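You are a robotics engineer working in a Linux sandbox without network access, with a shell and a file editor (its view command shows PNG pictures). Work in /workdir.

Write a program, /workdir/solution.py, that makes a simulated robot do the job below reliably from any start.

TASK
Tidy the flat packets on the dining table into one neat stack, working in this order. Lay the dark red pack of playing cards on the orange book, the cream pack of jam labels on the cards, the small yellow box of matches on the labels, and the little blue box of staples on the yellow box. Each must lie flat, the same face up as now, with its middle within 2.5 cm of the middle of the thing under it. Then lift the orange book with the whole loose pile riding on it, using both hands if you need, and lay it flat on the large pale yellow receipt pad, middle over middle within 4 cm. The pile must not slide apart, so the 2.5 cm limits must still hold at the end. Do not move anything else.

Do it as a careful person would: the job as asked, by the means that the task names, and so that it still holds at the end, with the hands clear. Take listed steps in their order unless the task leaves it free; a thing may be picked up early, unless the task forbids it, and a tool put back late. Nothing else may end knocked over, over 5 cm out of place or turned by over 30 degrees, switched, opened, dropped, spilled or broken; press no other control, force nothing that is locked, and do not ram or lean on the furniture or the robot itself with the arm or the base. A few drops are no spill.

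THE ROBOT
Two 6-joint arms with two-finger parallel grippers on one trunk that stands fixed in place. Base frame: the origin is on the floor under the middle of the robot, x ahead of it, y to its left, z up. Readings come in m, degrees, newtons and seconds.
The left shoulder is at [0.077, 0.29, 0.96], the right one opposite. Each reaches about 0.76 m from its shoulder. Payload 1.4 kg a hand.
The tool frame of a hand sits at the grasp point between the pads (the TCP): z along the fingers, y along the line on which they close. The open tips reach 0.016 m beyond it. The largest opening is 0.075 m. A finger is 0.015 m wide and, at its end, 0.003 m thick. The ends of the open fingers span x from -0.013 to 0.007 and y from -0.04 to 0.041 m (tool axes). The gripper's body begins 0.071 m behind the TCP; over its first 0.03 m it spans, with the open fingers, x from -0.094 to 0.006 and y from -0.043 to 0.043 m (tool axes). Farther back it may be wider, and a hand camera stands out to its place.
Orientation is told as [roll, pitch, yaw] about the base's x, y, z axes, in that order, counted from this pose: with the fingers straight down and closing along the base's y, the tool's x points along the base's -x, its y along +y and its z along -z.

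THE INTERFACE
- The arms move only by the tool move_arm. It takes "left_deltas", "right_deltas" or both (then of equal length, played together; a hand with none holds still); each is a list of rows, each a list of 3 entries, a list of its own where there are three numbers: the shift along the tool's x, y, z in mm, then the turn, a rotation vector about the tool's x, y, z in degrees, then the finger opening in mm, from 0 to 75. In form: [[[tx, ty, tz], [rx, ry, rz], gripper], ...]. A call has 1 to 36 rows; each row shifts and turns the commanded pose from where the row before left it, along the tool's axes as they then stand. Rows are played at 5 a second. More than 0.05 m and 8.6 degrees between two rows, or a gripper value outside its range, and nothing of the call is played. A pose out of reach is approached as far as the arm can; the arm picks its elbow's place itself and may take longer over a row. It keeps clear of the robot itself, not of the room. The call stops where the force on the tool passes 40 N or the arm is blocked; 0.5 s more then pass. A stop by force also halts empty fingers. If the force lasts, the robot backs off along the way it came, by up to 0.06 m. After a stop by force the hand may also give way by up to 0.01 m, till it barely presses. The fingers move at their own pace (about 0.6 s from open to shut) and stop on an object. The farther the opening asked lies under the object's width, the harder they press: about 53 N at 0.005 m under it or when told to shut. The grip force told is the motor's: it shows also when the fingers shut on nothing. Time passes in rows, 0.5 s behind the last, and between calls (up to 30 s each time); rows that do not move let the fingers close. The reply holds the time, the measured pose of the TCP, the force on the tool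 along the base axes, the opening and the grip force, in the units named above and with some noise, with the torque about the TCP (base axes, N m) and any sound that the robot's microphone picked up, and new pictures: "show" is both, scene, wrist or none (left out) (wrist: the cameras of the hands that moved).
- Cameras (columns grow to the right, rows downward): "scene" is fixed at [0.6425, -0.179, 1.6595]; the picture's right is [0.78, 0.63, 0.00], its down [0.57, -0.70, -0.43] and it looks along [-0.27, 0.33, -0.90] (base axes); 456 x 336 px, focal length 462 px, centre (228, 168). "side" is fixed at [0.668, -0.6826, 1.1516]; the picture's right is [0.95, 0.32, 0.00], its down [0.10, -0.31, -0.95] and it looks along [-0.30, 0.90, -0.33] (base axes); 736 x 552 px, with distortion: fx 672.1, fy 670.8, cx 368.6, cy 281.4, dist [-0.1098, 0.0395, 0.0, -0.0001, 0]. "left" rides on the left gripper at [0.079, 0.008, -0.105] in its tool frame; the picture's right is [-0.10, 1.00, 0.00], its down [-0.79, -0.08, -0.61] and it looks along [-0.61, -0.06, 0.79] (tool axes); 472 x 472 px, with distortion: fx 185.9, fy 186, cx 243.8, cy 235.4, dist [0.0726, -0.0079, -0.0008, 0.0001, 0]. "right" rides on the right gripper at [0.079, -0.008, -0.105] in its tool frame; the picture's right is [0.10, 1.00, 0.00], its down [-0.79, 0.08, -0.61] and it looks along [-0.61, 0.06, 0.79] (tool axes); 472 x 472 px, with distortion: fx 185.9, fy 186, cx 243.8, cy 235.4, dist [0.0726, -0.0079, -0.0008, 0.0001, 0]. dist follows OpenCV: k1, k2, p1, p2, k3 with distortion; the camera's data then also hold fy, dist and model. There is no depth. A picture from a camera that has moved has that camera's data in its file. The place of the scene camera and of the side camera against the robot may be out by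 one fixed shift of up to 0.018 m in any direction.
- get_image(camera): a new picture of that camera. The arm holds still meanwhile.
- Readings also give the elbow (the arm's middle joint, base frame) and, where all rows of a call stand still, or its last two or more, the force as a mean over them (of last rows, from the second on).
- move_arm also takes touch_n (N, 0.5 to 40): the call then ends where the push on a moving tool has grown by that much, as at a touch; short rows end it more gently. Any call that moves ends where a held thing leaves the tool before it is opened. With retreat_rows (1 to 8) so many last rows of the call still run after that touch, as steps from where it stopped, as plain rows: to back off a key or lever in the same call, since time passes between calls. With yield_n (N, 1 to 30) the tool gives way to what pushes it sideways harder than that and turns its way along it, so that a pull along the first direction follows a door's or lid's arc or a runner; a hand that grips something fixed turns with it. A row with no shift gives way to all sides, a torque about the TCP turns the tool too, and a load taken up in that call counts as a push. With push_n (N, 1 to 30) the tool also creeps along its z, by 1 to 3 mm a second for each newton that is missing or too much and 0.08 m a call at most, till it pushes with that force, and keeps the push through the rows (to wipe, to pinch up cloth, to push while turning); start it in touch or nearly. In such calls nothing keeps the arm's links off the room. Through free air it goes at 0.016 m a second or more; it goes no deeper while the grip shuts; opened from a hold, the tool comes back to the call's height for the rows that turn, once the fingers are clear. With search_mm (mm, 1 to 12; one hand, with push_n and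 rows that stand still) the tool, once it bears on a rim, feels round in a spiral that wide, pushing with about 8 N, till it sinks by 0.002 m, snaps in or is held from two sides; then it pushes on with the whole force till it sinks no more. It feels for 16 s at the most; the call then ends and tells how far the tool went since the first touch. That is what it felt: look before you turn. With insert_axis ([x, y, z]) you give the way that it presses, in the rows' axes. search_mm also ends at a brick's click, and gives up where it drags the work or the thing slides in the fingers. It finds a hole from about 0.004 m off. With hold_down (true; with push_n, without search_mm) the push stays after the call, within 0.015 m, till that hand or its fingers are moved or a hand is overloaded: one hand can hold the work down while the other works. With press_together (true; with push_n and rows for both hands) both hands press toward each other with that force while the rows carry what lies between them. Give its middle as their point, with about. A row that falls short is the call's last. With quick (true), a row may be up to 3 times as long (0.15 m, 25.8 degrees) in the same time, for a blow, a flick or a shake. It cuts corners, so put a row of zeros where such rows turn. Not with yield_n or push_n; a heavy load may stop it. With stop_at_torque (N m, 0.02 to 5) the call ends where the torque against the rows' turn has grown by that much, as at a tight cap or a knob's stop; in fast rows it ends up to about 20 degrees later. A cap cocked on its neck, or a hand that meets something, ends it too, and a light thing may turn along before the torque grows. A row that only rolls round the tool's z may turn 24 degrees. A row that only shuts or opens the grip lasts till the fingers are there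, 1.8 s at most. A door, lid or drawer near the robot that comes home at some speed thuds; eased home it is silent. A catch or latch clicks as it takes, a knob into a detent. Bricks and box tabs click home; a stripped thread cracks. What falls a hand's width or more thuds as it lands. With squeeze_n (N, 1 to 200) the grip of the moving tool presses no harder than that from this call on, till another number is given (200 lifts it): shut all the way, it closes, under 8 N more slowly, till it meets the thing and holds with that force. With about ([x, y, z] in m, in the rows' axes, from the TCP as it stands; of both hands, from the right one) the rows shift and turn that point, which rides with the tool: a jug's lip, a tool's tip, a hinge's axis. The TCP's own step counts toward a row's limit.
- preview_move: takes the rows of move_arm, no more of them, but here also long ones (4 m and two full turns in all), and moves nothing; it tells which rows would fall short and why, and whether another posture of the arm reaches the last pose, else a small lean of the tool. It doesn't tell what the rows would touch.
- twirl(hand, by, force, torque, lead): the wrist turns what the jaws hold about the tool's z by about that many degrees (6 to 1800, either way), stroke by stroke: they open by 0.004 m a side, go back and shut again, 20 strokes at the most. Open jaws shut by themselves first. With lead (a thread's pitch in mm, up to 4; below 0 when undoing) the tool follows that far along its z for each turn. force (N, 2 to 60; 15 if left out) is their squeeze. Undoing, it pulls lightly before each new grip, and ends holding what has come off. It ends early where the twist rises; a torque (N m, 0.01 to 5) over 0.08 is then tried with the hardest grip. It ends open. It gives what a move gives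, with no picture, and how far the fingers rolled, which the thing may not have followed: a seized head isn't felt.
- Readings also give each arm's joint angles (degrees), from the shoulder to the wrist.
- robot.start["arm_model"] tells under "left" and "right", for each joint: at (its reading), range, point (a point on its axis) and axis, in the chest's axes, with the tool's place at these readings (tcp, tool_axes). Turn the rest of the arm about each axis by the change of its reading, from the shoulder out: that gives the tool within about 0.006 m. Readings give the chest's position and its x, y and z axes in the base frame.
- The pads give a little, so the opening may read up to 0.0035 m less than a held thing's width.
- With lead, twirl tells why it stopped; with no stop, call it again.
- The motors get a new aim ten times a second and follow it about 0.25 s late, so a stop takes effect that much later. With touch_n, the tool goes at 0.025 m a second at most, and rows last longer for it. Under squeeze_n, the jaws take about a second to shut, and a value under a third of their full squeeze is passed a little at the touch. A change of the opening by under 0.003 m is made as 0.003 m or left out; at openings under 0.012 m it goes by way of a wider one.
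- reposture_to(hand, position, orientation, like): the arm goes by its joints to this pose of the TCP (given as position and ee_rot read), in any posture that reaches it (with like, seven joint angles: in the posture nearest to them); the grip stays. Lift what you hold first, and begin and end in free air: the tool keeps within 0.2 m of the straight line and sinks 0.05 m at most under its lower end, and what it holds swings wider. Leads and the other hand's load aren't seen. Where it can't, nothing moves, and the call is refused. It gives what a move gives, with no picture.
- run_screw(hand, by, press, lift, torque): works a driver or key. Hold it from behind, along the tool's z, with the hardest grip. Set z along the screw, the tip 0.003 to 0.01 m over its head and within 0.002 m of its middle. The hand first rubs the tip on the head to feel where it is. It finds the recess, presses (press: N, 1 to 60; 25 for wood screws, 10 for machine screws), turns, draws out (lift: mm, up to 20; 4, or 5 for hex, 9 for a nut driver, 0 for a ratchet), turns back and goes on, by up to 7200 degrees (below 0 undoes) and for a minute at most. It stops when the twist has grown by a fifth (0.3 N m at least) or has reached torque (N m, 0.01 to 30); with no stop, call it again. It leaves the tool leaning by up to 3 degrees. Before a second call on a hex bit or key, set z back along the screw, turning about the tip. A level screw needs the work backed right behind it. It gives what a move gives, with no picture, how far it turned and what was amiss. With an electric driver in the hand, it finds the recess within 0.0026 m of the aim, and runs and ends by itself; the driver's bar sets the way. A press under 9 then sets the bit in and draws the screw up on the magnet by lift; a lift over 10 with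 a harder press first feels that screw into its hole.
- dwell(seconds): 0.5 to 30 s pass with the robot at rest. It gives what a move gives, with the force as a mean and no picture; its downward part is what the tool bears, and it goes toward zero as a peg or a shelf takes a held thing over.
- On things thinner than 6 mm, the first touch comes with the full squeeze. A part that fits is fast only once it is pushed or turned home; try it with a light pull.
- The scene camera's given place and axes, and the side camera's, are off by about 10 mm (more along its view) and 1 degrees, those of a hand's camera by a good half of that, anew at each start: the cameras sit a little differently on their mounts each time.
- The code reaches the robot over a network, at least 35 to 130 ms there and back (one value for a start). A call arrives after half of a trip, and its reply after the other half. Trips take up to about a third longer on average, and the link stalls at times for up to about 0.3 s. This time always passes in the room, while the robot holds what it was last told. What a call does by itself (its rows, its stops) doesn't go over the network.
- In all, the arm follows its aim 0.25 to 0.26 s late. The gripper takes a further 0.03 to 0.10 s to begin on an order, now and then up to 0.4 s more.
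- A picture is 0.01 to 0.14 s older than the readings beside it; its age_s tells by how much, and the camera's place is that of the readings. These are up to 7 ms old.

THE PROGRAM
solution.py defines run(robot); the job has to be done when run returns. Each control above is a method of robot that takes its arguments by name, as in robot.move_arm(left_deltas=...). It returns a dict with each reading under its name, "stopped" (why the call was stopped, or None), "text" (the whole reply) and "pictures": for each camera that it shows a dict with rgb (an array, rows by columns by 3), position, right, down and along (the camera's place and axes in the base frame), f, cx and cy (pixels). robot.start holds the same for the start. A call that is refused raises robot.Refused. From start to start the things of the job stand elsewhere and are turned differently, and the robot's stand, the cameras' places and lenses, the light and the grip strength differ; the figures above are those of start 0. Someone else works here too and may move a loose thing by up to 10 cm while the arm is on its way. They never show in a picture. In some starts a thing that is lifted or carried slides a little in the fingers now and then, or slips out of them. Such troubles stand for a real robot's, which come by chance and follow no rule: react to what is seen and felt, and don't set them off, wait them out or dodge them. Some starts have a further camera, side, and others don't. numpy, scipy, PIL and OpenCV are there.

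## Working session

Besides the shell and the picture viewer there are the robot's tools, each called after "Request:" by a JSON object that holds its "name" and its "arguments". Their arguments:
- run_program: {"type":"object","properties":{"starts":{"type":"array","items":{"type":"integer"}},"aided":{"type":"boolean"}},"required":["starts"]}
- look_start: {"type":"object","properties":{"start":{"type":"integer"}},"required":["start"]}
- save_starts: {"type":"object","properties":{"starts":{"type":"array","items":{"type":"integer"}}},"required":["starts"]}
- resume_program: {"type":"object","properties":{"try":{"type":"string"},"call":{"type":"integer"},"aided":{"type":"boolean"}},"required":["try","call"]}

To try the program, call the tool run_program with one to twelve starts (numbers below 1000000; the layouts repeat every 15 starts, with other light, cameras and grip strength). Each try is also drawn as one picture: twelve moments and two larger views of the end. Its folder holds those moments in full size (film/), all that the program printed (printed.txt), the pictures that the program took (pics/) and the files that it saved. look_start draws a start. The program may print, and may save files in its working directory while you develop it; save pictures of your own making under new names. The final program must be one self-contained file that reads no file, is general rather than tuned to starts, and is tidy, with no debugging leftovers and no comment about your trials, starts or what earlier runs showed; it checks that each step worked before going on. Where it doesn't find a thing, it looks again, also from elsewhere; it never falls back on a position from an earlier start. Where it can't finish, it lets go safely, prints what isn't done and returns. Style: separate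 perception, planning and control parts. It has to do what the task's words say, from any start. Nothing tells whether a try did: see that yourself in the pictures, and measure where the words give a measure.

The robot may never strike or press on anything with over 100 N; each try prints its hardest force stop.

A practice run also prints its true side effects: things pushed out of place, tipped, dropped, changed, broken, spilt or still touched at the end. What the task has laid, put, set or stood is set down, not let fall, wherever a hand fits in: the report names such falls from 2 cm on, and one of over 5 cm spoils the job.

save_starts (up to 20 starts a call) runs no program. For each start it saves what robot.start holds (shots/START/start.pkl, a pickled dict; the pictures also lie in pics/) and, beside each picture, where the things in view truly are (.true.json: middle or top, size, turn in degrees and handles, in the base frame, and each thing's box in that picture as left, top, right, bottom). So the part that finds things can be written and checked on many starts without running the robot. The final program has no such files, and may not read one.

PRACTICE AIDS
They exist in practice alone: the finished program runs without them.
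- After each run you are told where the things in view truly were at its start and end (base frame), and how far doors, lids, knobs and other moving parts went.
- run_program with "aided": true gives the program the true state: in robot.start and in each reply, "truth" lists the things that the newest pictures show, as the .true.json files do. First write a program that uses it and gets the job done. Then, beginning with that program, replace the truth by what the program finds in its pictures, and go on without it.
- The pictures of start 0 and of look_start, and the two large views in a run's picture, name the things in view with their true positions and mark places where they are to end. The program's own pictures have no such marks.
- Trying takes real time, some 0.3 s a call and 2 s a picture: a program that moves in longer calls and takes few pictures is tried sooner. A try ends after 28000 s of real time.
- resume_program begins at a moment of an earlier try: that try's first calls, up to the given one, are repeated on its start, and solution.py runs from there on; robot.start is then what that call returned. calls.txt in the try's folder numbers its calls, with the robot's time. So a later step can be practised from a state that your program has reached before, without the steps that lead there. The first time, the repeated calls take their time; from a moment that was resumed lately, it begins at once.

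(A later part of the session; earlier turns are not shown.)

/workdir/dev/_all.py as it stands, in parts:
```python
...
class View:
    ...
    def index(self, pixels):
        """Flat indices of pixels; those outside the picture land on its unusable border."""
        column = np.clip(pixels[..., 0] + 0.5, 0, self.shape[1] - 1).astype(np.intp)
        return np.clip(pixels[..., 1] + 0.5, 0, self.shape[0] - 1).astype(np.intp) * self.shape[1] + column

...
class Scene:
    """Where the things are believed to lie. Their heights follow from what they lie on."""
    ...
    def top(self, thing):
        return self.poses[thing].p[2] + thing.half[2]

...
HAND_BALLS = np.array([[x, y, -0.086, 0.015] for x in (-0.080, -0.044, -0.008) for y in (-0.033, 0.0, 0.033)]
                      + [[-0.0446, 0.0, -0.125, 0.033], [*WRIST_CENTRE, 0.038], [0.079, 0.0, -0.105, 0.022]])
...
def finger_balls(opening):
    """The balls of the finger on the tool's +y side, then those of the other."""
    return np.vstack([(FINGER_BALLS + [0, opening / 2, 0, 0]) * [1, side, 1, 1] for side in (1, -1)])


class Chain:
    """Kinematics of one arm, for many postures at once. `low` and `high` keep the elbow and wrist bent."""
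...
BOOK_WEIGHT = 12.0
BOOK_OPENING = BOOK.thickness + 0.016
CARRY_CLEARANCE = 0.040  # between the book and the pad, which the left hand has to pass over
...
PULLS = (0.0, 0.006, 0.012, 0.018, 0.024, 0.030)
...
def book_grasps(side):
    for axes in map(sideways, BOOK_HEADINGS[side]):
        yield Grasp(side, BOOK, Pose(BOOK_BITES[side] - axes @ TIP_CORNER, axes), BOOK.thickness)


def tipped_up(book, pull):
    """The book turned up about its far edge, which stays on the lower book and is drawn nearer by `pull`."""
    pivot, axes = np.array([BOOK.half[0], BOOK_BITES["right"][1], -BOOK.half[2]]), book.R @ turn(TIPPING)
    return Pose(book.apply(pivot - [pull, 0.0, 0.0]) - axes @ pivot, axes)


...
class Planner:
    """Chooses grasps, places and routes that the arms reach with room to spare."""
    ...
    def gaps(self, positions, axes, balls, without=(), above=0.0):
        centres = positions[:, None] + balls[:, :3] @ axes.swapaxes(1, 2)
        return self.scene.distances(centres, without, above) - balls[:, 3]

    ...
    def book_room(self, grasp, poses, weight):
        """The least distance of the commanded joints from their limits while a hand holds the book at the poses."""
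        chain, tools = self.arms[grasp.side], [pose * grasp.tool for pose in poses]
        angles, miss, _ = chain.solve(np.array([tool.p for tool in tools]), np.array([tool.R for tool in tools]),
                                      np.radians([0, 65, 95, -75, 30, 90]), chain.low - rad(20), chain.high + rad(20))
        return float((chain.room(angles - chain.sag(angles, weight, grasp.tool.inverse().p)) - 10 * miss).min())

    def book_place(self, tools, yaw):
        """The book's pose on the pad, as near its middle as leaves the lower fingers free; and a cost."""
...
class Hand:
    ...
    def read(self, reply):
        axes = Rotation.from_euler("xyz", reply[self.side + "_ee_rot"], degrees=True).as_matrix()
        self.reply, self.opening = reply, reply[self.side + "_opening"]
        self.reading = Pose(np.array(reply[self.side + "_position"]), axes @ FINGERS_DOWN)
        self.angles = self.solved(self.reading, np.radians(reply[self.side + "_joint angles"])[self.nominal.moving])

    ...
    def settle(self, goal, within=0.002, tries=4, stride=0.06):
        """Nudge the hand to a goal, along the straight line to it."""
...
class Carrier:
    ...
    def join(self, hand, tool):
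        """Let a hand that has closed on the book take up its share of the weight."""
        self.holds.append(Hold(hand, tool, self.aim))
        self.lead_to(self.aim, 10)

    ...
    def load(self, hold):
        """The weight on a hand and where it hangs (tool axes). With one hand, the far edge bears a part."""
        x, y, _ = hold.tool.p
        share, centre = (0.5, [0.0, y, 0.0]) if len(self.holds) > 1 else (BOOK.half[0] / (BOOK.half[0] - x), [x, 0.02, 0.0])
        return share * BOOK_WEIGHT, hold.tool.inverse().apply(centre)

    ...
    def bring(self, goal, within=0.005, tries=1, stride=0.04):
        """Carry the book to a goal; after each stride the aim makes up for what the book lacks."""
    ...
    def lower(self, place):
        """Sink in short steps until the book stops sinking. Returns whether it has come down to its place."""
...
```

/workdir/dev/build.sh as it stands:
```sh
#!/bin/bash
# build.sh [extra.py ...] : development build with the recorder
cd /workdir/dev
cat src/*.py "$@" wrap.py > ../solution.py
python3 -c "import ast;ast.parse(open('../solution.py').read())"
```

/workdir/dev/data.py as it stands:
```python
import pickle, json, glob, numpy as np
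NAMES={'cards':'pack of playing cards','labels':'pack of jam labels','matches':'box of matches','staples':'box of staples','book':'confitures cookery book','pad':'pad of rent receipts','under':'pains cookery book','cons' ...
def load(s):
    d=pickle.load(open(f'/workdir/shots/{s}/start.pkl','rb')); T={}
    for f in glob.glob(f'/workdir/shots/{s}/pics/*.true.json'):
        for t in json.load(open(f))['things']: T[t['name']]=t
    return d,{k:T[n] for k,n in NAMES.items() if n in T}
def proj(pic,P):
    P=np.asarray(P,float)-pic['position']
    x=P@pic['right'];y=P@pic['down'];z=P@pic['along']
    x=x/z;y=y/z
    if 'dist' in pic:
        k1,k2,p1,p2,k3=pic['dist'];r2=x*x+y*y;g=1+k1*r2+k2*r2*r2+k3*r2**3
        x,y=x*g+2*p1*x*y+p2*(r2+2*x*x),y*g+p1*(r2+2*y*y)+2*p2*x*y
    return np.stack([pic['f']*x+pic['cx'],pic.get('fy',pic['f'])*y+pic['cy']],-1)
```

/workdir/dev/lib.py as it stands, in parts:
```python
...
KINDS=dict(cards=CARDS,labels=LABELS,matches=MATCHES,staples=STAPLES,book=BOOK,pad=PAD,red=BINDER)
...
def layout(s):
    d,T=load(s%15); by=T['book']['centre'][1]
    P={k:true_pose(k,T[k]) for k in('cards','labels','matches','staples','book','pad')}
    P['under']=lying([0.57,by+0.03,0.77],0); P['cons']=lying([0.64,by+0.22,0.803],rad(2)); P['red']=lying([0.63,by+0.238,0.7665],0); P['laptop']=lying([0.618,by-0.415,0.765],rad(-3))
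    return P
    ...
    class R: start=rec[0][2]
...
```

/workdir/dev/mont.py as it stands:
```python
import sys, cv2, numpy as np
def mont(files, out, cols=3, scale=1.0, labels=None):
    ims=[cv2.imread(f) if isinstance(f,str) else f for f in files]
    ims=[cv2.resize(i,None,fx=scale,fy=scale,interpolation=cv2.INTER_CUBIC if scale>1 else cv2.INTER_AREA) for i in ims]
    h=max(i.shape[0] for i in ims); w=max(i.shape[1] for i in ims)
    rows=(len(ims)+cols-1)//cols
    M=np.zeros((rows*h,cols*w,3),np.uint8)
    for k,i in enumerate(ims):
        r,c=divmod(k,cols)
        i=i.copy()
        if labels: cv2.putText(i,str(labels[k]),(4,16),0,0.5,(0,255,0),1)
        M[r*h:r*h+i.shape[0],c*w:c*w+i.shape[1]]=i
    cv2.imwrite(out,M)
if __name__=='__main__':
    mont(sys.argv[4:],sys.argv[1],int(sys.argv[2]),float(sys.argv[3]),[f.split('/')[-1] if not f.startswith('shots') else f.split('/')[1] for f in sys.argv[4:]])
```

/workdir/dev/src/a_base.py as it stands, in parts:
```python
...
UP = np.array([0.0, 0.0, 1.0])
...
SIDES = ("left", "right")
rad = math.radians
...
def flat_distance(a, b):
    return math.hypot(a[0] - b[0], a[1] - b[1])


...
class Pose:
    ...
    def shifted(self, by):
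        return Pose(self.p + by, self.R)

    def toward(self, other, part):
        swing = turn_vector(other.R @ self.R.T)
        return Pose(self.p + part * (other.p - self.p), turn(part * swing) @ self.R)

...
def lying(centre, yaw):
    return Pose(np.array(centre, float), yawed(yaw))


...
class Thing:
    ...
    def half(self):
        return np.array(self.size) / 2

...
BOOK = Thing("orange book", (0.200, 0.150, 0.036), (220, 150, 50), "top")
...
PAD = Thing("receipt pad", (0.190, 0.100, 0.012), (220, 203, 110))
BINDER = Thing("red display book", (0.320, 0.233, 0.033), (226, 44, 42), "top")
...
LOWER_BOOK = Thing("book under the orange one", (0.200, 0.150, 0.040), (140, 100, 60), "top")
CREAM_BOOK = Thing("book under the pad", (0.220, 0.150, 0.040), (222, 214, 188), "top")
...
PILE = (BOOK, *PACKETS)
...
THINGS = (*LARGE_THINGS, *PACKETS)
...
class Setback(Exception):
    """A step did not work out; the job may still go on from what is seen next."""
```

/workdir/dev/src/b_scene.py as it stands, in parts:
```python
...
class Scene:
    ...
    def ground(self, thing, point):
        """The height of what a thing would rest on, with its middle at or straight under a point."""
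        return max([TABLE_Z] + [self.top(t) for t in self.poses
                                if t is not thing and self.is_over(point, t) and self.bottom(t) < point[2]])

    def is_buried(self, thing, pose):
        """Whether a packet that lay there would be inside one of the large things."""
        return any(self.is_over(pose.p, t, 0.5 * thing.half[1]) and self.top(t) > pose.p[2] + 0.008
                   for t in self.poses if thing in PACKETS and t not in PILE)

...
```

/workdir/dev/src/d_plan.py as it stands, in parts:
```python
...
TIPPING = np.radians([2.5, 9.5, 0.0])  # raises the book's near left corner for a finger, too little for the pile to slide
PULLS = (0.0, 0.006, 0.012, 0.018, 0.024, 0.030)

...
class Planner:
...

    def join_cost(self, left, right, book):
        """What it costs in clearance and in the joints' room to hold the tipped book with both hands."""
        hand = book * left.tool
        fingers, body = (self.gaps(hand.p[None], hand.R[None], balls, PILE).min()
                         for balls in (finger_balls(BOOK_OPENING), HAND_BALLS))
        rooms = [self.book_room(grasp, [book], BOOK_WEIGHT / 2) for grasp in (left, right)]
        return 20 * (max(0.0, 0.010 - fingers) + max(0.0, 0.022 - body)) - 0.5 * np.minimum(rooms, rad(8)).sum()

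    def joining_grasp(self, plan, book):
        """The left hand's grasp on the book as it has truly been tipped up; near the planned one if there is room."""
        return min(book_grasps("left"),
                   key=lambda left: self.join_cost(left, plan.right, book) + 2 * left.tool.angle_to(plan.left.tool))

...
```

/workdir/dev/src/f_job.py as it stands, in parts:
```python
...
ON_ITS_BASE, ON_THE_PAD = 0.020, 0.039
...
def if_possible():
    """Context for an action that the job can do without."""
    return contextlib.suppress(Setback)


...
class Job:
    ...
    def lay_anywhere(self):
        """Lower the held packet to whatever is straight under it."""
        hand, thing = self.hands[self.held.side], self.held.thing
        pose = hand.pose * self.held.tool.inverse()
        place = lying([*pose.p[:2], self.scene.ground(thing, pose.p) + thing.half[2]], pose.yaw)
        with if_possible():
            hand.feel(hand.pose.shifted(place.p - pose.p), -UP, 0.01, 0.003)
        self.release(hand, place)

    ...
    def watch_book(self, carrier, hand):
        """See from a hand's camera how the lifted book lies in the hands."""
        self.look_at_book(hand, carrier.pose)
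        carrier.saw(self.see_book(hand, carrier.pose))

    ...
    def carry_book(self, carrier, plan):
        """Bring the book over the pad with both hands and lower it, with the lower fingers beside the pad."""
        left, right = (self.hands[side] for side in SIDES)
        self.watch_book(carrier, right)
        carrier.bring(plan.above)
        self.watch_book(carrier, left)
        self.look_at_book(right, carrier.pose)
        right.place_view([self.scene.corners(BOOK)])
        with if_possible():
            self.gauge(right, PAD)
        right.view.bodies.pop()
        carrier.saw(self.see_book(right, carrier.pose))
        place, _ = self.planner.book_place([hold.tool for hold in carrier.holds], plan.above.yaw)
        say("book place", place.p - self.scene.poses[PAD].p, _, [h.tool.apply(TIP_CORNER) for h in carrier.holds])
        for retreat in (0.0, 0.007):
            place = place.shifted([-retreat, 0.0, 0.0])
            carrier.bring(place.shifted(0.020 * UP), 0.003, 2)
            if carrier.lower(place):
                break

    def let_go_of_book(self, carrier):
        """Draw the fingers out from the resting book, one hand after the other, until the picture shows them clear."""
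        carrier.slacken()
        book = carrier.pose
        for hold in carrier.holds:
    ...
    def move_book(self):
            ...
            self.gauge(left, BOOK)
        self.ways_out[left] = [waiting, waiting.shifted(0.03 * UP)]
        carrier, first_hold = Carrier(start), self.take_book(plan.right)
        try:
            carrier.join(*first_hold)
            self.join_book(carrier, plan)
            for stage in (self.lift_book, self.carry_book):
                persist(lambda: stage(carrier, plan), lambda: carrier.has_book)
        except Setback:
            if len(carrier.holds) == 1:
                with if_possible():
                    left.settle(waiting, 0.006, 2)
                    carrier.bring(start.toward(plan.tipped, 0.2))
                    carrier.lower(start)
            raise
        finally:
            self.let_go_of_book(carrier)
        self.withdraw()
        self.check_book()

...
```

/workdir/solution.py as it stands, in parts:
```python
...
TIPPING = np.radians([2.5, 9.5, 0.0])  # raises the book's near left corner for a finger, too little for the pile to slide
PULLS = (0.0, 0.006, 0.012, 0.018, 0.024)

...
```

```bash
cd /workdir/dev; cat lib.py; cat > k9.py <<'EOF'
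from lib import *
for s in (0,1,8):
    d,_=load(s); P=layout(s); P['cons']=lying(P['cons'].p,0); sc=Scene(); sc.poses={KINDS[k]:p for k,p in P.items()}
    pl=Planner(sc,{side:Chain(d,side) for side in SIDES})
    start, height = sc.poses[BOOK], sc.top(PAD) + CARRY_CLEARANCE + BOOK.half[2]
    lifted, tips = Pose(np.array([start.p[0] + 0.02, start.p[1], height]), start.R), [tipped_up(start, p) for p in PULLS]
    right = max(book_grasps("right"), key=lambda grasp: pl.book_room(grasp, [start, tips[2], lifted], BOOK_WEIGHT / 2))
    print("layout",s,start.p, "right", round(math.degrees(math.atan2(right.tool.R[1, 2], right.tool.R[0, 2]))), [round(math.degrees(pl.book_room(right,[t],6))) for t in tips])
    for left in book_grasps("left"):
        row=[]
        for tip in tips:
            hand = tip * left.tool
            f, b = (pl.gaps(hand.p[None], hand.R[None], balls, PILE).min() for balls in (finger_balls(BOOK_OPENING), HAND_BALLS))
            row.append(f"{1000*f:3.0f}/{1000*b:3.0f}/{math.degrees(pl.book_room(left,[tip],6)):3.0f}")
        rr=[]
        for yaw in np.radians([-9,-7, -5, -3, 0, 5]):
            place, cost = pl.book_place([right.tool, left.tool], yaw)
            above = place.shifted(CARRY_CLEARANCE * UP)
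            path = [lifted.toward(above, part) for part in np.linspace(0, 1, 5)] + [place]
            rooms = [pl.book_room(grasp, path, BOOK_WEIGHT / 2) for grasp in (left, right)]
            rr.append(f"{math.degrees(rooms[0]):3.0f},{math.degrees(rooms[1]):3.0f},{1000*cost:3.0f}")
        print(round(math.degrees(math.atan2(left.tool.R[1, 2], left.tool.R[0, 2]))), " ".join(row), "|", " ".join(rr))
EOF
OMP_NUM_THREADS=1 python3 k9.py
```

```text
import sys,glob; sys.path.insert(0,'/workdir/dev')
_src=''.join(open(f).read() for f in sorted(glob.glob('/workdir/dev/src/*.py')))
open('/workdir/dev/_all.py','w').write(_src)
from _all import *
from data import load, NAMES
from mont import mont
KINDS=dict(cards=CARDS,labels=LABELS,matches=MATCHES,staples=STAPLES,book=BOOK,pad=PAD,red=BINDER)
def true_pose(k,t):
    off={'cards':90,'pad':90,'book':90,'red':90}.get(k,0)
    c=np.array(t['centre'],float)
    if k=='red': c[2]=0.7665
    yaw=t['yaw']+off if k!='book' else 0
    return lying(c,rad(yaw))
def read_pose(o,h):
    return Pose(np.array(o[h+'_position']),Rotation.from_euler('xyz',o[h+'_ee_rot'],degrees=True).as_matrix()@FINGERS_DOWN)
def draw(view,items,scale=2,usable=None):
    im=cv2.resize(view.rgb[...,::-1],None,fx=scale,fy=scale,interpolation=cv2.INTER_CUBIC)
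    if usable is not None:
        m=cv2.resize(usable,None,fx=scale,fy=scale,interpolation=cv2.INTER_NEAREST); im[m==0]=im[m==0]//2+40
    for thing,pose,col in items:
        m=box_model(thing,110); c=view.camera
        P,_,w,_=m.edges(((pose.p-c.p)@c.R)[None],(c.R.T@pose.R)[None])
        for u,ww in zip(view.pixels(P[0]),w[0]):
            if ww>0 and abs(u).max()<5000: cv2.circle(im,tuple(np.rint((u+.5)*scale-.5).astype(int).tolist()),1,col,-1)
    return im
np.set_printoptions(precision=3,suppress=True,linewidth=200)
import pickle,time
KINDS.update(under=LOWER_BOOK,cons=CREAM_BOOK,laptop=LAPTOP)
def layout(s):
    d,T=load(s%15); by=T['book']['centre'][1]
    P={k:true_pose(k,T[k]) for k in('cards','labels','matches','staples','book','pad')}
    P['under']=lying([0.57,by+0.03,0.77],0); P['cons']=lying([0.64,by+0.22,0.803],rad(2)); P['red']=lying([0.63,by+0.238,0.7665],0); P['laptop']=lying([0.618,by-0.415,0.765],rad(-3))
    return P
def views_of(path,most=1000):
    rec=pickle.load(open(path,'rb'))
    class R: start=rec[0][2]
    H={s:Hand(R,s) for s in('left','right')}; out=[]
    for i,(n,k,o) in enumerate(rec[1:],1):
        if sum(v.name!='scene' for v in out)>=most: break
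        for c,p in (o.get('pictures') or {}).items():
            if c=='scene':
                v=View(p); v.camera=Pose(v.camera.p,squared_up(v,v.usable,rad(1.5))[0])
            elif c in H: H[c].read(o); v=H[c].view=View(p); H[c].orient(())
            else: continue
            v.name=c; v.call=i; v.reply=o; out.append(v)
    return out
import _all as _A
_A.say=lambda *a: print(*[round(float(x),3) if isinstance(x,float) else x for x in a])
_A.note=lambda *a: None
_A.believe=lambda *a: None
layout 0 [ 0.57  -0.04   0.808] right 75 [6, 5, 3, 2, 1, -1]
-62 -21/-16/ 10 -15/-10/  9  -9/ -4/  8  -3/  2/  6   3/  8/  5   4/ 10/  4 |  -3, 10, 47  -2, 10, 34   1, 10, 31   3, 10, 39   5, 10, 51   4, 10, 75
-59 -15/ -9/  8  -9/ -3/  7  -3/  3/  6   3/  9/  4   5/ 11/  3   5/ 11/  2 |  -0, 10, 38   2, 10, 30   3, 10, 31   3, 10, 39   3, 10, 52   2, 10, 75
-56 -10/ -3/  6  -4/  3/  5   2/  9/  4   6/ 12/  3   6/ 12/  1   6/ 12/  0 |   2, 10, 30   2, 10, 28   2, 10, 31   2, 10, 39   1, 10, 53  -0, 10, 73
-53  -4/  4/  4   2/ 10/  3   7/ 14/  2   7/ 14/  1   7/ 14/ -0   7/ 14/ -2 |  -0, 10, 28  -0, 10, 28  -0, 10, 31  -0, 10, 40  -0, 10, 55  -3, 10, 65
-50   2/ 11/  3   8/ 15/  1   8/ 15/  0   8/ 15/ -1   8/ 15/ -2   8/ 15/ -3 |  -2, 10, 28  -2, 10, 28  -2, 10, 31  -2, 10, 40  -2, 10, 55  -5, 10, 64
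-47   7/ 16/  1   9/ 16/ -0   9/ 16/ -1   9/ 16/ -2   9/ 16/ -4   9/ 16/ -5 |  -4, 10, 27  -4, 10, 28  -4, 10, 31  -4, 10, 43  -4, 10, 55  -7, 10, 63
-44  10/ 17/ -0  10/ 17/ -2  10/ 17/ -3  10/ 17/ -4  10/ 17/ -5  10/ 19/ -6 |  -5, 10, 27  -5, 10, 28  -5, 10, 35  -5, 10, 43  -6, 10, 55  -9, 10, 63
-41  11/ 18/ -2  11/ 18/ -3  11/ 18/ -4  11/ 19/ -5  11/ 20/ -6  11/ 22/ -7 |  -7, 10, 28  -7, 10, 30  -7, 10, 36  -7, 10, 44  -7, 10, 49 -11, 10, 63
layout 1 [ 0.57  -0.09   0.808] right 75 [4, 4, 4, 3, 2, 0]
-62 -21/-16/ 11 -15/-10/ 10  -9/ -4/  9  -3/  2/  8   3/  8/  6   4/ 10/  5 |   3,  4, 47   4,  4, 34   7,  4, 31   7,  4, 39   6,  4, 51   2,  4, 75
-59 -15/ -9/  9  -9/ -3/  8  -3/  3/  7   3/  9/  6   5/ 11/  5   5/ 11/  4 |   6,  4, 38   6,  4, 30   6,  4, 31   5,  4, 39   4,  4, 52  -1,  4, 75
-56 -10/ -3/  8  -4/  3/  7   2/  9/  5   6/ 12/  4   6/ 12/  3   6/ 12/  2 |   4,  4, 30   4,  4, 28   4,  4, 31   3,  4, 39   2,  4, 53  -3,  4, 73
-53  -4/  4/  6   2/ 10/  5   7/ 14/  4   7/ 14/  3   7/ 14/  2   7/ 14/  1 |   2,  4, 28   2,  4, 28   2,  4, 31   1,  4, 40   0,  4, 55  -5,  4, 65
-50   2/ 11/  5   8/ 15/  4   8/ 15/  3   8/ 15/  2   8/ 15/  0   8/ 15/ -1 |   1,  4, 28   0,  4, 28   0,  4, 31  -0,  4, 40  -2,  4, 55  -7,  4, 64
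-47   7/ 16/  4   9/ 16/  2   9/ 16/  1   9/ 16/  0   9/ 16/ -1   9/ 16/ -2 |  -1,  4, 27  -1,  4, 28  -2,  4, 31  -2,  4, 43  -4,  4, 55  -9,  4, 63
-44  10/ 17/  2  10/ 17/  1  10/ 17/  0  10/ 17/ -1  10/ 17/ -2  10/ 19/ -3 |  -2,  4, 27  -3,  4, 28  -3,  4, 35  -4,  4, 43  -7,  4, 55 -11,  4, 63
-41  11/ 18/  2  11/ 18/  0  11/ 18/ -1  11/ 19/ -2  11/ 20/ -3  11/ 22/ -4 |  -4,  4, 28  -4,  4, 30  -5,  4, 36  -6,  4, 44  -9,  4, 49 -13,  4, 63
layout 8 [ 0.57  -0.14   0.808] right 69 [2, 2, 2, 2, 2, 2]
-62 -21/-16/ 14 -15/-10/ 13  -9/ -4/ 11  -3/  2/ 10   3/  8/  9   4/ 10/  8 |   8,  4, 49  10,  4, 35  10,  4, 27   9,  4, 28   5,  4, 36   0,  4, 59
-59 -15/ -9/ 12  -9/ -3/ 11  -3/  3/ 10   3/  9/  9   5/ 11/  8   5/ 11/  7 |   8,  4, 40   8,  4, 30   8,  4, 25   6,  4, 28   3,  4, 37  -2,  4, 58
-56 -10/ -3/ 11  -4/  3/ 10   2/  9/  9   6/ 12/  8   6/ 12/  6   6/ 12/  5 |   6,  4, 32   6,  4, 27   6,  4, 25   4,  4, 28   0,  4, 38  -4,  4, 57
-53  -4/  4/ 10   2/ 10/  8   7/ 14/  7   7/ 14/  6   7/ 14/  5   7/ 14/  4 |   5,  4, 29   4,  4, 26   4,  4, 25   2,  4, 28  -1,  4, 38  -7,  4, 54
-50   2/ 11/  8   8/ 15/  7   8/ 15/  6   8/ 15/  5   8/ 15/  4   8/ 15/  3 |   3,  4, 30   3,  4, 25   2,  4, 25  -0,  4, 28  -4,  4, 38  -8,  4, 51
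-47   7/ 16/  7   9/ 16/  6   9/ 16/  5   9/ 16/  4   9/ 16/  3   9/ 16/  2 |   2,  4, 29   1,  4, 24  -0,  4, 26  -3,  4, 30  -6,  4, 38 -10,  4, 49
-44  10/ 17/  7  10/ 17/  6  10/ 17/  5  10/ 17/  4  10/ 17/  3  10/ 19/  2 |   0,  4, 29  -0,  4, 25  -2,  4, 28  -5,  4, 30  -8,  4, 38 -12,  4, 49
-41  11/ 18/  6  11/ 18/  5  11/ 18/  4  11/ 19/  3  11/ 20/  2  11/ 22/  1 |  -1,  4, 30  -2,  4, 26  -5,  4, 29  -7,  4, 32 -10,  4, 33 -14,  4, 50
```

```bash
cd /workdir/dev; cat > k10.py <<'EOF'
from lib import *
s=0
d,_=load(s); P=layout(s); P['cons']=lying(P['cons'].p,0); sc=Scene(); sc.poses={KINDS[k]:p for k,p in P.items()}
pl=Planner(sc,{side:Chain(d,side) for side in SIDES})
start= sc.poses[BOOK]; tips=[tipped_up(start, p) for p in PULLS]
for only in (CREAM_BOOK,PAD,BINDER,LOWER_BOOK):
  print(only.name)
  for left in book_grasps("left"):
    row=[]
    for tip in tips:
        hand = tip * left.tool
        def g(balls):
            c=hand.p+balls[:,:3]@hand.R.T
            pose=sc.poses[only]; local=(c-pose.p)@pose.R
            beyond = np.concatenate([abs(local[..., :2]), local[..., 2:]], -1) - only.half
            return (np.linalg.norm(np.maximum(beyond, 0), axis=-1) + np.minimum(beyond.max(-1), 0)-balls[:,3]).min()
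        row.append(f"{1000*g(finger_balls(BOOK_OPENING)):3.0f}/{1000*g(HAND_BALLS):3.0f}")
    print(round(math.degrees(math.atan2(left.tool.R[1, 2], left.tool.R[0, 2]))), " ".join(row))
EOF
OMP_NUM_THREADS=1 python3 k10.py
```

```text
book under the pad
-62 -21/-16 -15/-10  -9/ -4  -3/  2   3/  8   9/ 14
-59 -15/ -9  -9/ -3  -3/  3   3/  9   9/ 15  15/ 21
-56 -10/ -3  -4/  3   2/  9   8/ 15  14/ 21  20/ 27
-53  -4/  4   2/ 10   8/ 16  14/ 22  20/ 28  26/ 34
-50   2/ 11   8/ 17  14/ 23  20/ 29  26/ 35  32/ 41
-47   7/ 18  13/ 24  19/ 30  25/ 36  31/ 42  37/ 47
-44  13/ 25  19/ 31  25/ 37  31/ 43  37/ 49  43/ 54
-41  19/ 32  25/ 38  31/ 44  37/ 50  43/ 55  49/ 61
receipt pad
-62  39/ 39  45/ 45  51/ 51  57/ 57  63/ 63  68/ 69
-59  45/ 46  51/ 52  57/ 57  63/ 63  68/ 69  73/ 75
-56  50/ 52  56/ 58  62/ 64  68/ 70  73/ 76  78/ 82
-53  56/ 59  62/ 65  68/ 71  73/ 77  79/ 83  84/ 89
-50  62/ 66  68/ 72  74/ 78  79/ 84  84/ 90  89/ 96
-47  67/ 73  73/ 79  79/ 85  84/ 91  90/ 97  95/103
-44  73/ 80  79/ 86  85/ 92  90/ 98  95/104 101/110
-41  79/ 87  85/ 93  90/ 99  96/105 101/111 106/117
red display book
-62   4/ 10   4/ 10   4/ 10   4/ 10   4/ 10   4/ 10
-59   5/ 11   5/ 11   5/ 11   5/ 11   5/ 11   5/ 11
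-56   6/ 12   6/ 12   6/ 12   6/ 12   6/ 12   6/ 12
-53   7/ 14   7/ 14   7/ 14   7/ 14   7/ 14   7/ 14
-50   8/ 15   8/ 15   8/ 15   8/ 15   8/ 15   8/ 15
-47   9/ 16   9/ 16   9/ 16   9/ 16   9/ 16   9/ 16
-44  10/ 17  10/ 17  10/ 17  10/ 17  10/ 17  10/ 19
-41  11/ 18  11/ 18  11/ 18  11/ 19  11/ 20  11/ 22
book under the orange one
-62   8/ 36   8/ 36   8/ 37   9/ 39  10/ 42  10/ 45
-59   9/ 35   9/ 36   9/ 38  10/ 40  10/ 43  10/ 47
-56   9/ 34   9/ 36   9/ 38  11/ 41  11/ 45  11/ 48
-53  10/ 34  10/ 37  10/ 39  11/ 43  11/ 46  11/ 51
-50  10/ 34  10/ 37  12/ 41  12/ 44  12/ 48  12/ 52
-47  10/ 35  11/ 38  12/ 42  12/ 46  12/ 51  12/ 53
-44  11/ 36  12/ 40  13/ 44  13/ 48  13/ 52  13/ 55
-41  11/ 37  13/ 41  13/ 46  13/ 50  13/ 53  14/ 56
```

```bash
cd /workdir/dev; python3 - <<'EOF'
import re
p='src/d_plan.py'; s=open(p).read()
old=s[s.index("    def join_cost"):s.index("    def joining_grasp")]
new='''    def join_cost(self, left, right, book):
        """What it costs in clearance from the pad's support and in the joints' room to hold the tipped book with both hands."""
        hand, others = book * left.tool, [t for t in THINGS if t not in (PAD, CREAM_BOOK)]
        fingers, body = (self.gaps(hand.p[None], hand.R[None], balls, others).min()
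                         for balls in (finger_balls(BOOK_OPENING), HAND_BALLS))
        rooms = [self.book_room(grasp, [book], BOOK_WEIGHT / 2) for grasp in (left, right)]
        return 20 * (max(0.0, 0.010 - fingers) + max(0.0, 0.020 - body)) - 0.5 * np.minimum(rooms, rad(8)).sum()

'''
s=s.replace(old,new); open(p,'w').write(s)
EOF
OMP_NUM_THREADS=1 python3 k6.py
```

```text
book plan rooms 3.455 [-1, 2] pull [-0.025 -0.001  0.018] headings [75, -59] yaw -5.0 offset [-0.024 -0.01   0.064]
0.9687097072601318
book plan rooms 3.909 [0, 4] pull [-0.025 -0.001  0.018] headings [75, -59] yaw -7.0 offset [-0.024 -0.006  0.064]
1.0299670696258545
book plan rooms 3.645 [2, 7] pull [-0.025 -0.001  0.018] headings [69, -59] yaw -5.0 offset [-0.02  -0.004  0.064]
0.8725850582122803
```

```bash
cd /workdir/dev; python3 - <<'EOF'
p='src/d_plan.py'; s=open(p).read()
s=s.replace("PULLS = (0.0, 0.006, 0.012, 0.018, 0.024, 0.030)","PULLS = (0.0, 0.006, 0.012, 0.018, 0.024)")
open(p,'w').write(s)
EOF
OMP_NUM_THREADS=1 python3 k6.py; mkdir -p old/src_018; cp src/*.py old/src_018; ./build.sh; ls ../runs; tail -60 ../runs/016_start5/log.txt | cut -c1-260
```

```text
book plan rooms 1.557 [1, 1] pull [-0.019 -0.001  0.018] headings [75, -56] yaw -7.0 offset [-0.022 -0.006  0.064]
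1.1183199882507324
book plan rooms 3.89 [2, 3] pull [-0.019 -0.001  0.018] headings [75, -56] yaw -7.0 offset [-0.022 -0.006  0.064]
0.9596953392028809
book plan rooms 3.645 [2, 6] pull [-0.019 -0.001  0.018] headings [69, -56] yaw -7.0 offset [-0.02  -0.006  0.064]
0.9490833282470703
002_start0
003_start0
006_start0
006_start1
007_start0
007_start11
007_start13
007_start2
007_start27
007_start32
007_start44
007_start5
007_start51
007_start54
007_start55
007_start8
008_start0
008_start3
009_start0
010_start0
011_start16
011_start22
011_start3
011_start5
012_start16
012_start22
012_start3
012_start8
013_start12
013_start14
013_start32
013_start4
013_start5
013_start51
013_start54
013_start55
014_start5
015_start5
016_start5
017_start5
[220]   watch [2.993 3.954 2.459] [-2.055 11.278 -4.771] believed [ 2.599 11.19   0.898]
[222]   watch l book q 1.54 seen 1.00 [ 0.566 -0.028  0.833] yaw -4 tilt 11.6 err [4.7 1.5 0.9] truetilt 78
[222]   watch [ 0.496  1.32  -0.183] [-2.277 11.401 -4.193] believed [-2.055 11.278 -4.771]
[229]    carry [ 0.571 -0.028  0.867] [-1.405  1.015 -1.745] aim [ 0.548 -0.023  0.88 ] [ 5.336 -4.422  8.606] [(0.0369, [5.0, 68.0, 93.0, -81.0, 14.0, 100.0]), (0.0357, [15.0, 58.0, 116.0, -79.0, 53.0, 88.0])]
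[230]    carry [ 0.589 -0.036  0.896] [-0.665 -0.375 -0.382] aim [ 0.567 -0.033  0.906] [ 6.197 -5.061  9.706] [(0.0369, [3.0, 69.0, 85.0, -81.0, 11.0, 107.0]), (0.0357, [16.0, 54.0, 114.0, -72.0, 56.0, 87.0])]
[231]   watch r book q 1.42 seen 0.80 [ 0.588 -0.032  0.895] yaw -0 tilt 0.8 err [2.5 5.6 1.8] truetilt 90
[231]   watch [-1.787 -0.303 -0.559] [-0.638  0.476 -0.122] believed [-0.637 -0.119 -0.282]
[232]    carry [ 0.594 -0.003  0.895] [ 0.581 -0.764 -0.69 ] aim [0.572 0.001 0.906] [ 6.219 -5.141  9.113] [(0.0369, [7.0, 71.0, 82.0, -81.0, 16.0, 105.0]), (0.0357, [12.0, 53.0, 114.0, -72.0, 51.0, 85.0])]
[233]    carry [0.597 0.038 0.887] [ 0.19   1.721 -1.341] aim [0.577 0.04  0.905] [ 5.624 -4.485  8.056] [(0.0369, [11.0, 70.0, 81.0, -72.0, 20.0, 100.0]), (0.0357, [6.0, 53.0, 114.0, -70.0, 44.0, 85.0])]
[234]    carry [0.603 0.07  0.896] [-0.117  0.55  -2.824] aim [0.584 0.072 0.911] [ 5.156 -5.44   6.738] [(0.0366, [15.0, 69.0, 80.0, -66.0, 25.0, 96.0]), (0.0357, [1.0, 54.0, 111.0, -69.0, 37.0, 85.0])]
[235]    carry [0.611 0.104 0.904] [-0.371 -0.868 -4.17 ] aim [0.59  0.108 0.909] [ 5.021 -5.715  5.641] [(0.0366, [18.0, 69.0, 76.0, -61.0, 30.0, 93.0]), (0.0357, [-4.0, 55.0, 107.0, -68.0, 31.0, 86.0])]
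[236]    carry [0.614 0.139 0.891] [-0.304 -0.216 -5.019] aim [0.593 0.143 0.898] [ 5.182 -5.217  4.611] [(0.0366, [22.0, 73.0, 70.0, -58.0, 34.0, 92.0]), (0.0357, [-8.0, 58.0, 103.0, -66.0, 26.0, 85.0])]
[237]    carry [0.618 0.173 0.894] [ 0.164  0.048 -6.143] aim [0.599 0.177 0.901] [ 5.32  -5.16   3.418] [(0.0366, [25.0, 76.0, 63.0, -53.0, 38.0, 92.0]), (0.0357, [-13.0, 59.0, 98.0, -60.0, 20.0, 84.0])]
[238]   watch l book q 1.58 seen 0.86 [0.617 0.169 0.893] yaw -9 tilt 2.3 err [0.7 3.7 1.2] truetilt 90
[238]   watch [-0.097 -4.758 -0.25 ] [ 1.757 -1.513 -9.011] believed [ 0.276 -0.273 -6.745]
[239]   sight r pad q 1.75 seen 0.62 [0.644 0.186 0.835] yaw 90 tilt 0.0 err [-4.3  8.6  6.5] truetilt 0
[239]   gauge [-2.112 -6.279 -6.471]
[239]   watch r book q 1.39 seen 0.89 [0.615 0.168 0.892] yaw -5 tilt 0.7 err [-0.6  3.1  0.3] truetilt 90
[239]   watch [-0.054  0.896  1.825] [ 0.646 -0.296 -5.454] believed [ 1.819 -1.425 -8.926]
[239] book place [-0.024 -0.008  0.024] 0.0297 [array([-0.068, -0.055, -0.002]), array([-0.063,  0.056,  0.   ])]
[240]    carry [0.618 0.171 0.871] [ 0.224  0.615 -6.321] aim [0.602 0.181 0.882] [ 4.924 -4.997  2.535] [(0.0366, [26.0, 79.0, 60.0, -53.0, 40.0, 92.0]), (0.0357, [-13.0, 63.0, 94.0, -60.0, 19.0, 84.0])]
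[241]    lower [-0.033 -0.136  9.297] [ 0.116  0.934 -6.374] aim [0.602 0.181 0.874]
[242]    lower [-0.317  0.315  1.433] [ 0.074  0.86  -6.378] aim [0.602 0.181 0.866]
[243]    lower [ 0.003 -0.253  0.792] [ 0.272  0.285 -6.573] aim [0.602 0.181 0.862]
[247]   bite right 0.018 0.0028
[253]   watch r book q 1.56 seen 1.00 [0.62  0.172 0.853] yaw -8 tilt 0.8 err [ 0.5  4.7 -1.2] truetilt 90
[253]   watch [2.025 1.281 0.825] [ 0.764 -0.35  -8.223] believed [ 0.152  0.715 -6.673]
[253]   bite right -0.0313 0.0011
[255]   bite left 0.0204 0.0021
[263]   watch l book q 1.51 seen 1.00 [0.618 0.178 0.855] yaw -8 tilt 0.5 err [-1.3 11.3  1.9] truetilt 90
[263]   watch [-1.853  6.609  2.02 ] [-0.073 -0.522 -8.357] believed [ 0.764 -0.35  -8.223]
[263]   bite left -0.0272 -0.0008
[274]   sight l book q 1.91 seen 0.77 [0.62  0.167 0.851] yaw -9 tilt 0.0 err [ 1.4  0.1 -2. ] truetilt 90
[274]   glance l matches q 1.39 seen 0.63 [0.618 0.174 0.904] yaw -22 tilt 0.0 err [ 2.8  0.2 -1.2] truetilt 0
[274]   sight l staples q 1.81 seen 0.90 [0.626 0.176 0.919] yaw -17 tilt 0.0 err [ 6.1  0.8 -3.6] truetilt 0
[274] scene book [0.62  0.167 0.853] -9 [1 0]; pad [0.642 0.179 0.829] 90 [-6  2]; cream [0.641 0.179 0.803] 0 [-7  2]; binder [0.639 0.205 0.766] -0 ; lower [ 0.574 -0.009  0.77 ] -0 [4 1]; laptop [ 0.625 -0.452  0.765] -3 ; cards [0.619 0.167 0.879] 159 [ 0 
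[274] pick box of staples left lean 44.0 width 0.035
[278]   sight l staples q 2.15 seen 1.00 [0.625 0.177 0.925] yaw -18 tilt 0.0 err [5.  1.9 2.2] truetilt 0
[278]   gauge [ 1.023 -1.064 -2.705]
[281]   sight l staples q 2.19 seen 1.00 [0.625 0.175 0.923] yaw -18 tilt 0.0 err [ 4.8  0.1 -0.4] truetilt 0
[281]   gauge [ 1.238  0.685 -0.09 ]
[292] Setback: a move was stopped in row 7 (left hand): the held thing left the tool; the commanded pose is now the measured one.
[311] merits book 2.06 pad 1.60 cream 1.60 binder 1.91 lower 2.36 laptop 1.99 staples 1.43 matches 1.73 labels 1.60 cards 1.60
[331] merits book 2.10 pad 1.60 cream 1.60 binder 1.93 lower 2.42 laptop 2.02 staples 1.56 matches 1.81 labels 1.60 cards 1.60
[331] scene book [0.62  0.168 0.853] -9 [1 1]; pad [0.642 0.179 0.829] 90 [-6  2]; cream [0.641 0.179 0.803] 0 [-7  2]; binder [0.636 0.206 0.766] -0 ; lower [ 0.571 -0.009  0.77 ] -0 [1 1]; laptop [ 0.624 -0.451  0.765] -3 ; cards [0.619 0.169 0.879] 159 [ 0 
[332] pick box of staples left lean 44.0 width 0.035
[336]   sight l staples q 2.15 seen 1.00 [0.63  0.178 0.924] yaw -18 tilt 0.0 err [ 4.4 -0.3  1. ] truetilt 0
[336]   gauge [ 1.109  1.138 -1.484]
[341]   sight l staples q 2.15 seen 1.00 [0.631 0.178 0.923] yaw -18 tilt 0.0 err [ 4.8  0.3 -0.1] truetilt 0
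[341]   gauge [ 0.678  0.474 -0.386]
[355] lay box of staples on box of matches [0.618 0.172 0.922] -22.5151
[358]   held l staples q 1.71 seen 0.49 [0.616 0.174 0.966] yaw -21 tilt 2.5 err [3.3 1.  0.5] truetilt 2
[358]   in hand [-1.837  0.812  0.431] 1.4371 0.0347
[358]   sight l matches q 2.20 seen 1.00 [0.62  0.172 0.905] yaw -22 tilt 0.0 err [ 5.1  0.4 -0.4] truetilt 0
[358]   gauge [-2.44  -0.918  0.373]
[361]   held l staples q 1.64 seen 0.51 [0.616 0.171 0.937] yaw -22 tilt 0.4 err [2.4 3.9 1.1] truetilt 1
[361]   in hand [-0.371  0.425  0.059] 0.5531 0.0347
[373]   sight l book q 1.82 seen 0.45 [0.62  0.17  0.853] yaw -9 tilt 0.0 err [1.4 3.  0.1] truetilt 90
[373]   gauge [ 0.068 -1.681 -0.084]
[373]   sight l staples q 2.22 seen 1.00 [0.617 0.167 0.923] yaw -24 tilt 0.0 err [ 2.3  0.3 -0.3] truetilt 0
```

```bash
cd /workdir/dev; python3 - <<'EOF'
p='src/f_job.py'; s=open(p).read()
s=s.replace('''            if carrier.lower(place):
                break

''','''            if carrier.lower(place):
                break
        self.watch_book(carrier, right)
        if flat_distance(carrier.pose.p, self.scene.poses[PAD].p) > ON_THE_PAD - 0.002:
            raise Setback("the book has come down beside the pad's middle")

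''')
s=s.replace('''        except Setback:
            if len(carrier.holds) == 1:
                with if_possible():
                    left.settle(waiting, 0.006, 2)
                    carrier.bring(start.toward(plan.tipped, 0.2))
                    carrier.lower(start)
            raise
''','''        except Setback:
            with if_possible():
                if len(carrier.holds) == 1:
                    left.settle(waiting, 0.006, 2)
                    carrier.bring(start.toward(plan.tipped, 0.2))
                carrier.lower(scene.resting(BOOK, carrier.pose))
            raise
''')
s=s.replace('''        place = lying([*pose.p[:2], self.scene.ground(thing, pose.p) + thing.half[2]], pose.yaw)
''','''        place = self.scene.resting(thing, pose)
''')
open(p,'w').write(s)
p='src/b_scene.py'; s=open(p).read()
s=s.replace('''    def is_buried(self''','''    def resting(self, thing, pose):
        """The pose of a thing that is lowered straight down from the given one."""
        return lying([*pose.p[:2], self.ground(thing, pose.p) + thing.half[2]], pose.yaw)

    def is_buried(self''')
open(p,'w').write(s)
EOF
./build.sh
```

```text
(no output)
```

Request:
{"name": "run_program", "arguments": {"starts": [5,14,55], "aided": true}}

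```text
start 5: the program ran to its end; ended at 533 s after 341 calls; force stops 0; side effects: none; picture: runs/018_start5/film.png
truly, at the start (base frame, m): pack of playing cards middle [0.414, 0.261, 0.758], turned -180.0 degrees; confitures cookery book middle [0.57, -0.04, 0.808], turned 90.0 degrees; pack of jam labels middle [0.392, -0.081, 0.754], turned -90.0 degrees; box of matches middle [0.397, 0.112, 0.76], turned 42.0 degrees; box of staples middle [0.382, 0.018, 0.757], turned 51.0 degrees; pad of rent receipts middle [0.64, 0.18, 0.829], turned 180.0 degrees; pains cookery book middle [0.57, -0.01, 0.77], turned 90.0 degrees; conserves cookery book middle [0.64, 0.18, 0.803], turned 92.0 degrees; red display book cover middle [0.63, 0.206, 0.782], turned to -0.0 degrees (shut 0.0, open 170.0); red display book middle [0.63, 0.198, 0.765], turned -90.0 degrees; black lead middle [0.578, -0.328, 0.752]; torch button middle [0.649, 0.41, 0.77], slid to -0.0 (shut 0.0, open 0.002)
truly, at the end (base frame, m): pack of playing cards middle [0.621, 0.172, 0.879], turned -112.0 degrees; confitures cookery book middle [0.623, 0.174, 0.853], turned 7.0 degrees; pack of jam labels middle [0.621, 0.174, 0.891], turned 158.0 degrees; box of matches middle [0.617, 0.176, 0.905], turned -22.0 degrees; box of staples middle [0.616, 0.175, 0.923], turned -20.0 degrees; pad of rent receipts middle [0.647, 0.18, 0.829], turned -178.0 degrees; laptop lid middle [0.618, -0.449, 0.776], turned to -0.0 degrees (shut 0.0, open 130.0); black lead middle [0.578, -0.328, 0.752]; black laptop middle [0.618, -0.455, 0.76], turned -3.0 degrees; torch button middle [0.649, 0.41, 0.77], slid to -0.0 (shut 0.0, open 0.002); teaspoon middle [0.64, 0.609, 0.754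], turned -100.0 degrees
truly, parts that move: red display book cover turns from 0 (shut) to 170 (open) degrees: -0 at the start, -0 to -0 on the way, -0 at the end; torch button slides from 0 (shut) to 2 (open) mm: -0 at the start, -0 to -0 on the way, -0 at the end; laptop lid turns from 0 (shut) to 130 (open) degrees: -0 at the start, -0 to -0 on the way, -0 at the end; torch crank turns from 0 (shut) to 360 (open) degrees: 0 at the start, 0 to 0 on the way, 0 at the end
Setback: the box of staples is not where it was.
Done: the book lies on the pad with its pile.

start 14: the program ran to its end; ended at 1670 s after 626 calls; force stops 0; side effects: cookery book confitures doesn't lie flat; picture: runs/018_start14/film.png
truly, at the start (base frame, m): pack of playing cards middle [0.415, 0.237, 0.758], turned 180.0 degrees; confitures cookery book middle [0.57, -0.14, 0.808], turned 90.0 degrees; pack of jam labels middle [0.363, -0.293, 0.754], turned 95.0 degrees; box of matches middle [0.407, 0.028, 0.76], turned 169.0 degrees; box of staples middle [0.367, -0.146, 0.757], turned 99.0 degrees; pad of rent receipts middle [0.64, 0.08, 0.829], turned 180.0 degrees; pains cookery book middle [0.57, -0.11, 0.77], turned 90.0 degrees; black lead middle [0.578, -0.428, 0.752]; teaspoon middle [0.64, 0.508, 0.754], turned -100.0 degrees
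truly, at the end (base frame, m): pack of playing cards middle [0.557, -0.327, 0.758], turned -90.0 degrees; confitures cookery book middle [0.547, -0.227, 0.793], turned 90.0 degrees; pack of jam labels middle [0.549, -0.362, 0.768], turned -180.0 degrees; box of matches middle [0.548, -0.389, 0.771], turned -176.0 degrees; box of staples middle [0.555, -0.426, 0.771], turned -2.0 degrees; pad of rent receipts middle [0.646, 0.078, 0.829], turned -178.0 degrees; black lead middle [0.578, -0.439, 0.752]; laptop lid middle [0.618, -0.549, 0.776], turned to -0.0 degrees (shut 0.0, open 130.0); black laptop middle [0.618, -0.555, 0.76], turned -3.0 degrees; teaspoon middle [0.64, 0.508, 0.754], turned -100.0 degrees
truly, parts that move: laptop lid turns from 0 (shut) to 130 (open) degrees: -0 at the start, -0 to -0 on the way, -0 at the end; torch button slides from 0 (shut) to 2 (open) mm: -0 at the start, -0 to -0 on the way, -0 at the end; red display book cover turns from 0 (shut) to 170 (open) degrees: -0 at the start, -0 to -0 on the way, -0 at the end; torch crank turns from 0 (shut) to 360 (open) degrees: 0 at the start, 0 to 0 on the way, 0 at the end
Setback: the arms fall short with the book.
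Setback: cannot find the pack of playing cards, the box of staples.
Setback: cannot find the orange book, the pack of playing cards, the box of staples.
Setback: cannot find the orange book, the pack of playing cards, the box of staples.
Setback: cannot find the box of staples.
Setback: cannot find the box of staples.
Setback: cannot find the box of staples.
Setback: cannot find the box of staples.
Setback: cannot find the box of staples.
Not done: the pack of playing cards does not lie on the middle of the orange book; the pack of jam labels does not lie on the middle of the pack of playing cards; the box of matches does not lie on the middle of the pack of jam labels; the box of staples does not lie on the middle of the box of matches; the orange book does not lie on the middle of the receipt pad; the last state could not be confirmed.

start 55: the program ran to its end; ended at 548 s after 318 calls; force stops 0; side effects: none; picture: runs/018_start55/film.png
truly, at the start (base frame, m): pack of playing cards middle [0.422, 0.309, 0.758], turned 180.0 degrees; confitures cookery book middle [0.57, -0.09, 0.808], turned 90.0 degrees; pack of jam labels middle [0.476, -0.243, 0.754], turned 8.0 degrees; box of matches middle [0.353, 0.148, 0.76], turned -93.0 degrees; box of staples middle [0.417, -0.073, 0.757], turned 67.0 degrees; pad of rent receipts middle [0.64, 0.13, 0.829], turned 180.0 degrees; pains cookery book middle [0.57, -0.06, 0.77], turned 90.0 degrees; black lead middle [0.578, -0.378, 0.752]; conserves cookery book middle [0.64, 0.13, 0.803], turned 92.0 degrees
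truly, at the end (base frame, m): pack of playing cards middle [0.615, 0.121, 0.879], turned 69.0 degrees; confitures cookery book middle [0.618, 0.12, 0.853], turned 8.0 degrees; pack of jam labels middle [0.616, 0.12, 0.891], turned -21.0 degrees; box of matches middle [0.609, 0.122, 0.905], turned 159.0 degrees; box of staples middle [0.609, 0.124, 0.923], turned -21.0 degrees; pad of rent receipts middle [0.645, 0.131, 0.829], turned -179.0 degrees; black lead middle [0.578, -0.378, 0.752]; laptop lid middle [0.618, -0.499, 0.776], turned to -0.0 degrees (shut 0.0, open 130.0); black laptop middle [0.618, -0.505, 0.76], turned -3.0 degrees; teaspoon middle [0.64, 0.558, 0.754], turned -100.0 degrees; torch button middle [0.649, 0.36, 0.77], slid to -0.0 (shut 0.0, open 0.002)
truly, parts that move: laptop lid turns from 0 (shut) to 130 (open) degrees: -0 at the start, -0 to -0 on the way, -0 at the end; torch button slides from 0 (shut) to 2 (open) mm: -0 at the start, -0 to -0 on the way, -0 at the end; red display book cover turns from 0 (shut) to 170 (open) degrees: -0 at the start, -0 to -0 on the way, -0 at the end; torch crank turns from 0 (shut) to 360 (open) degrees: 0 at the start, 0 to 0 on the way, 0 at the end
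Done: the book lies on the pad with its pile.
```

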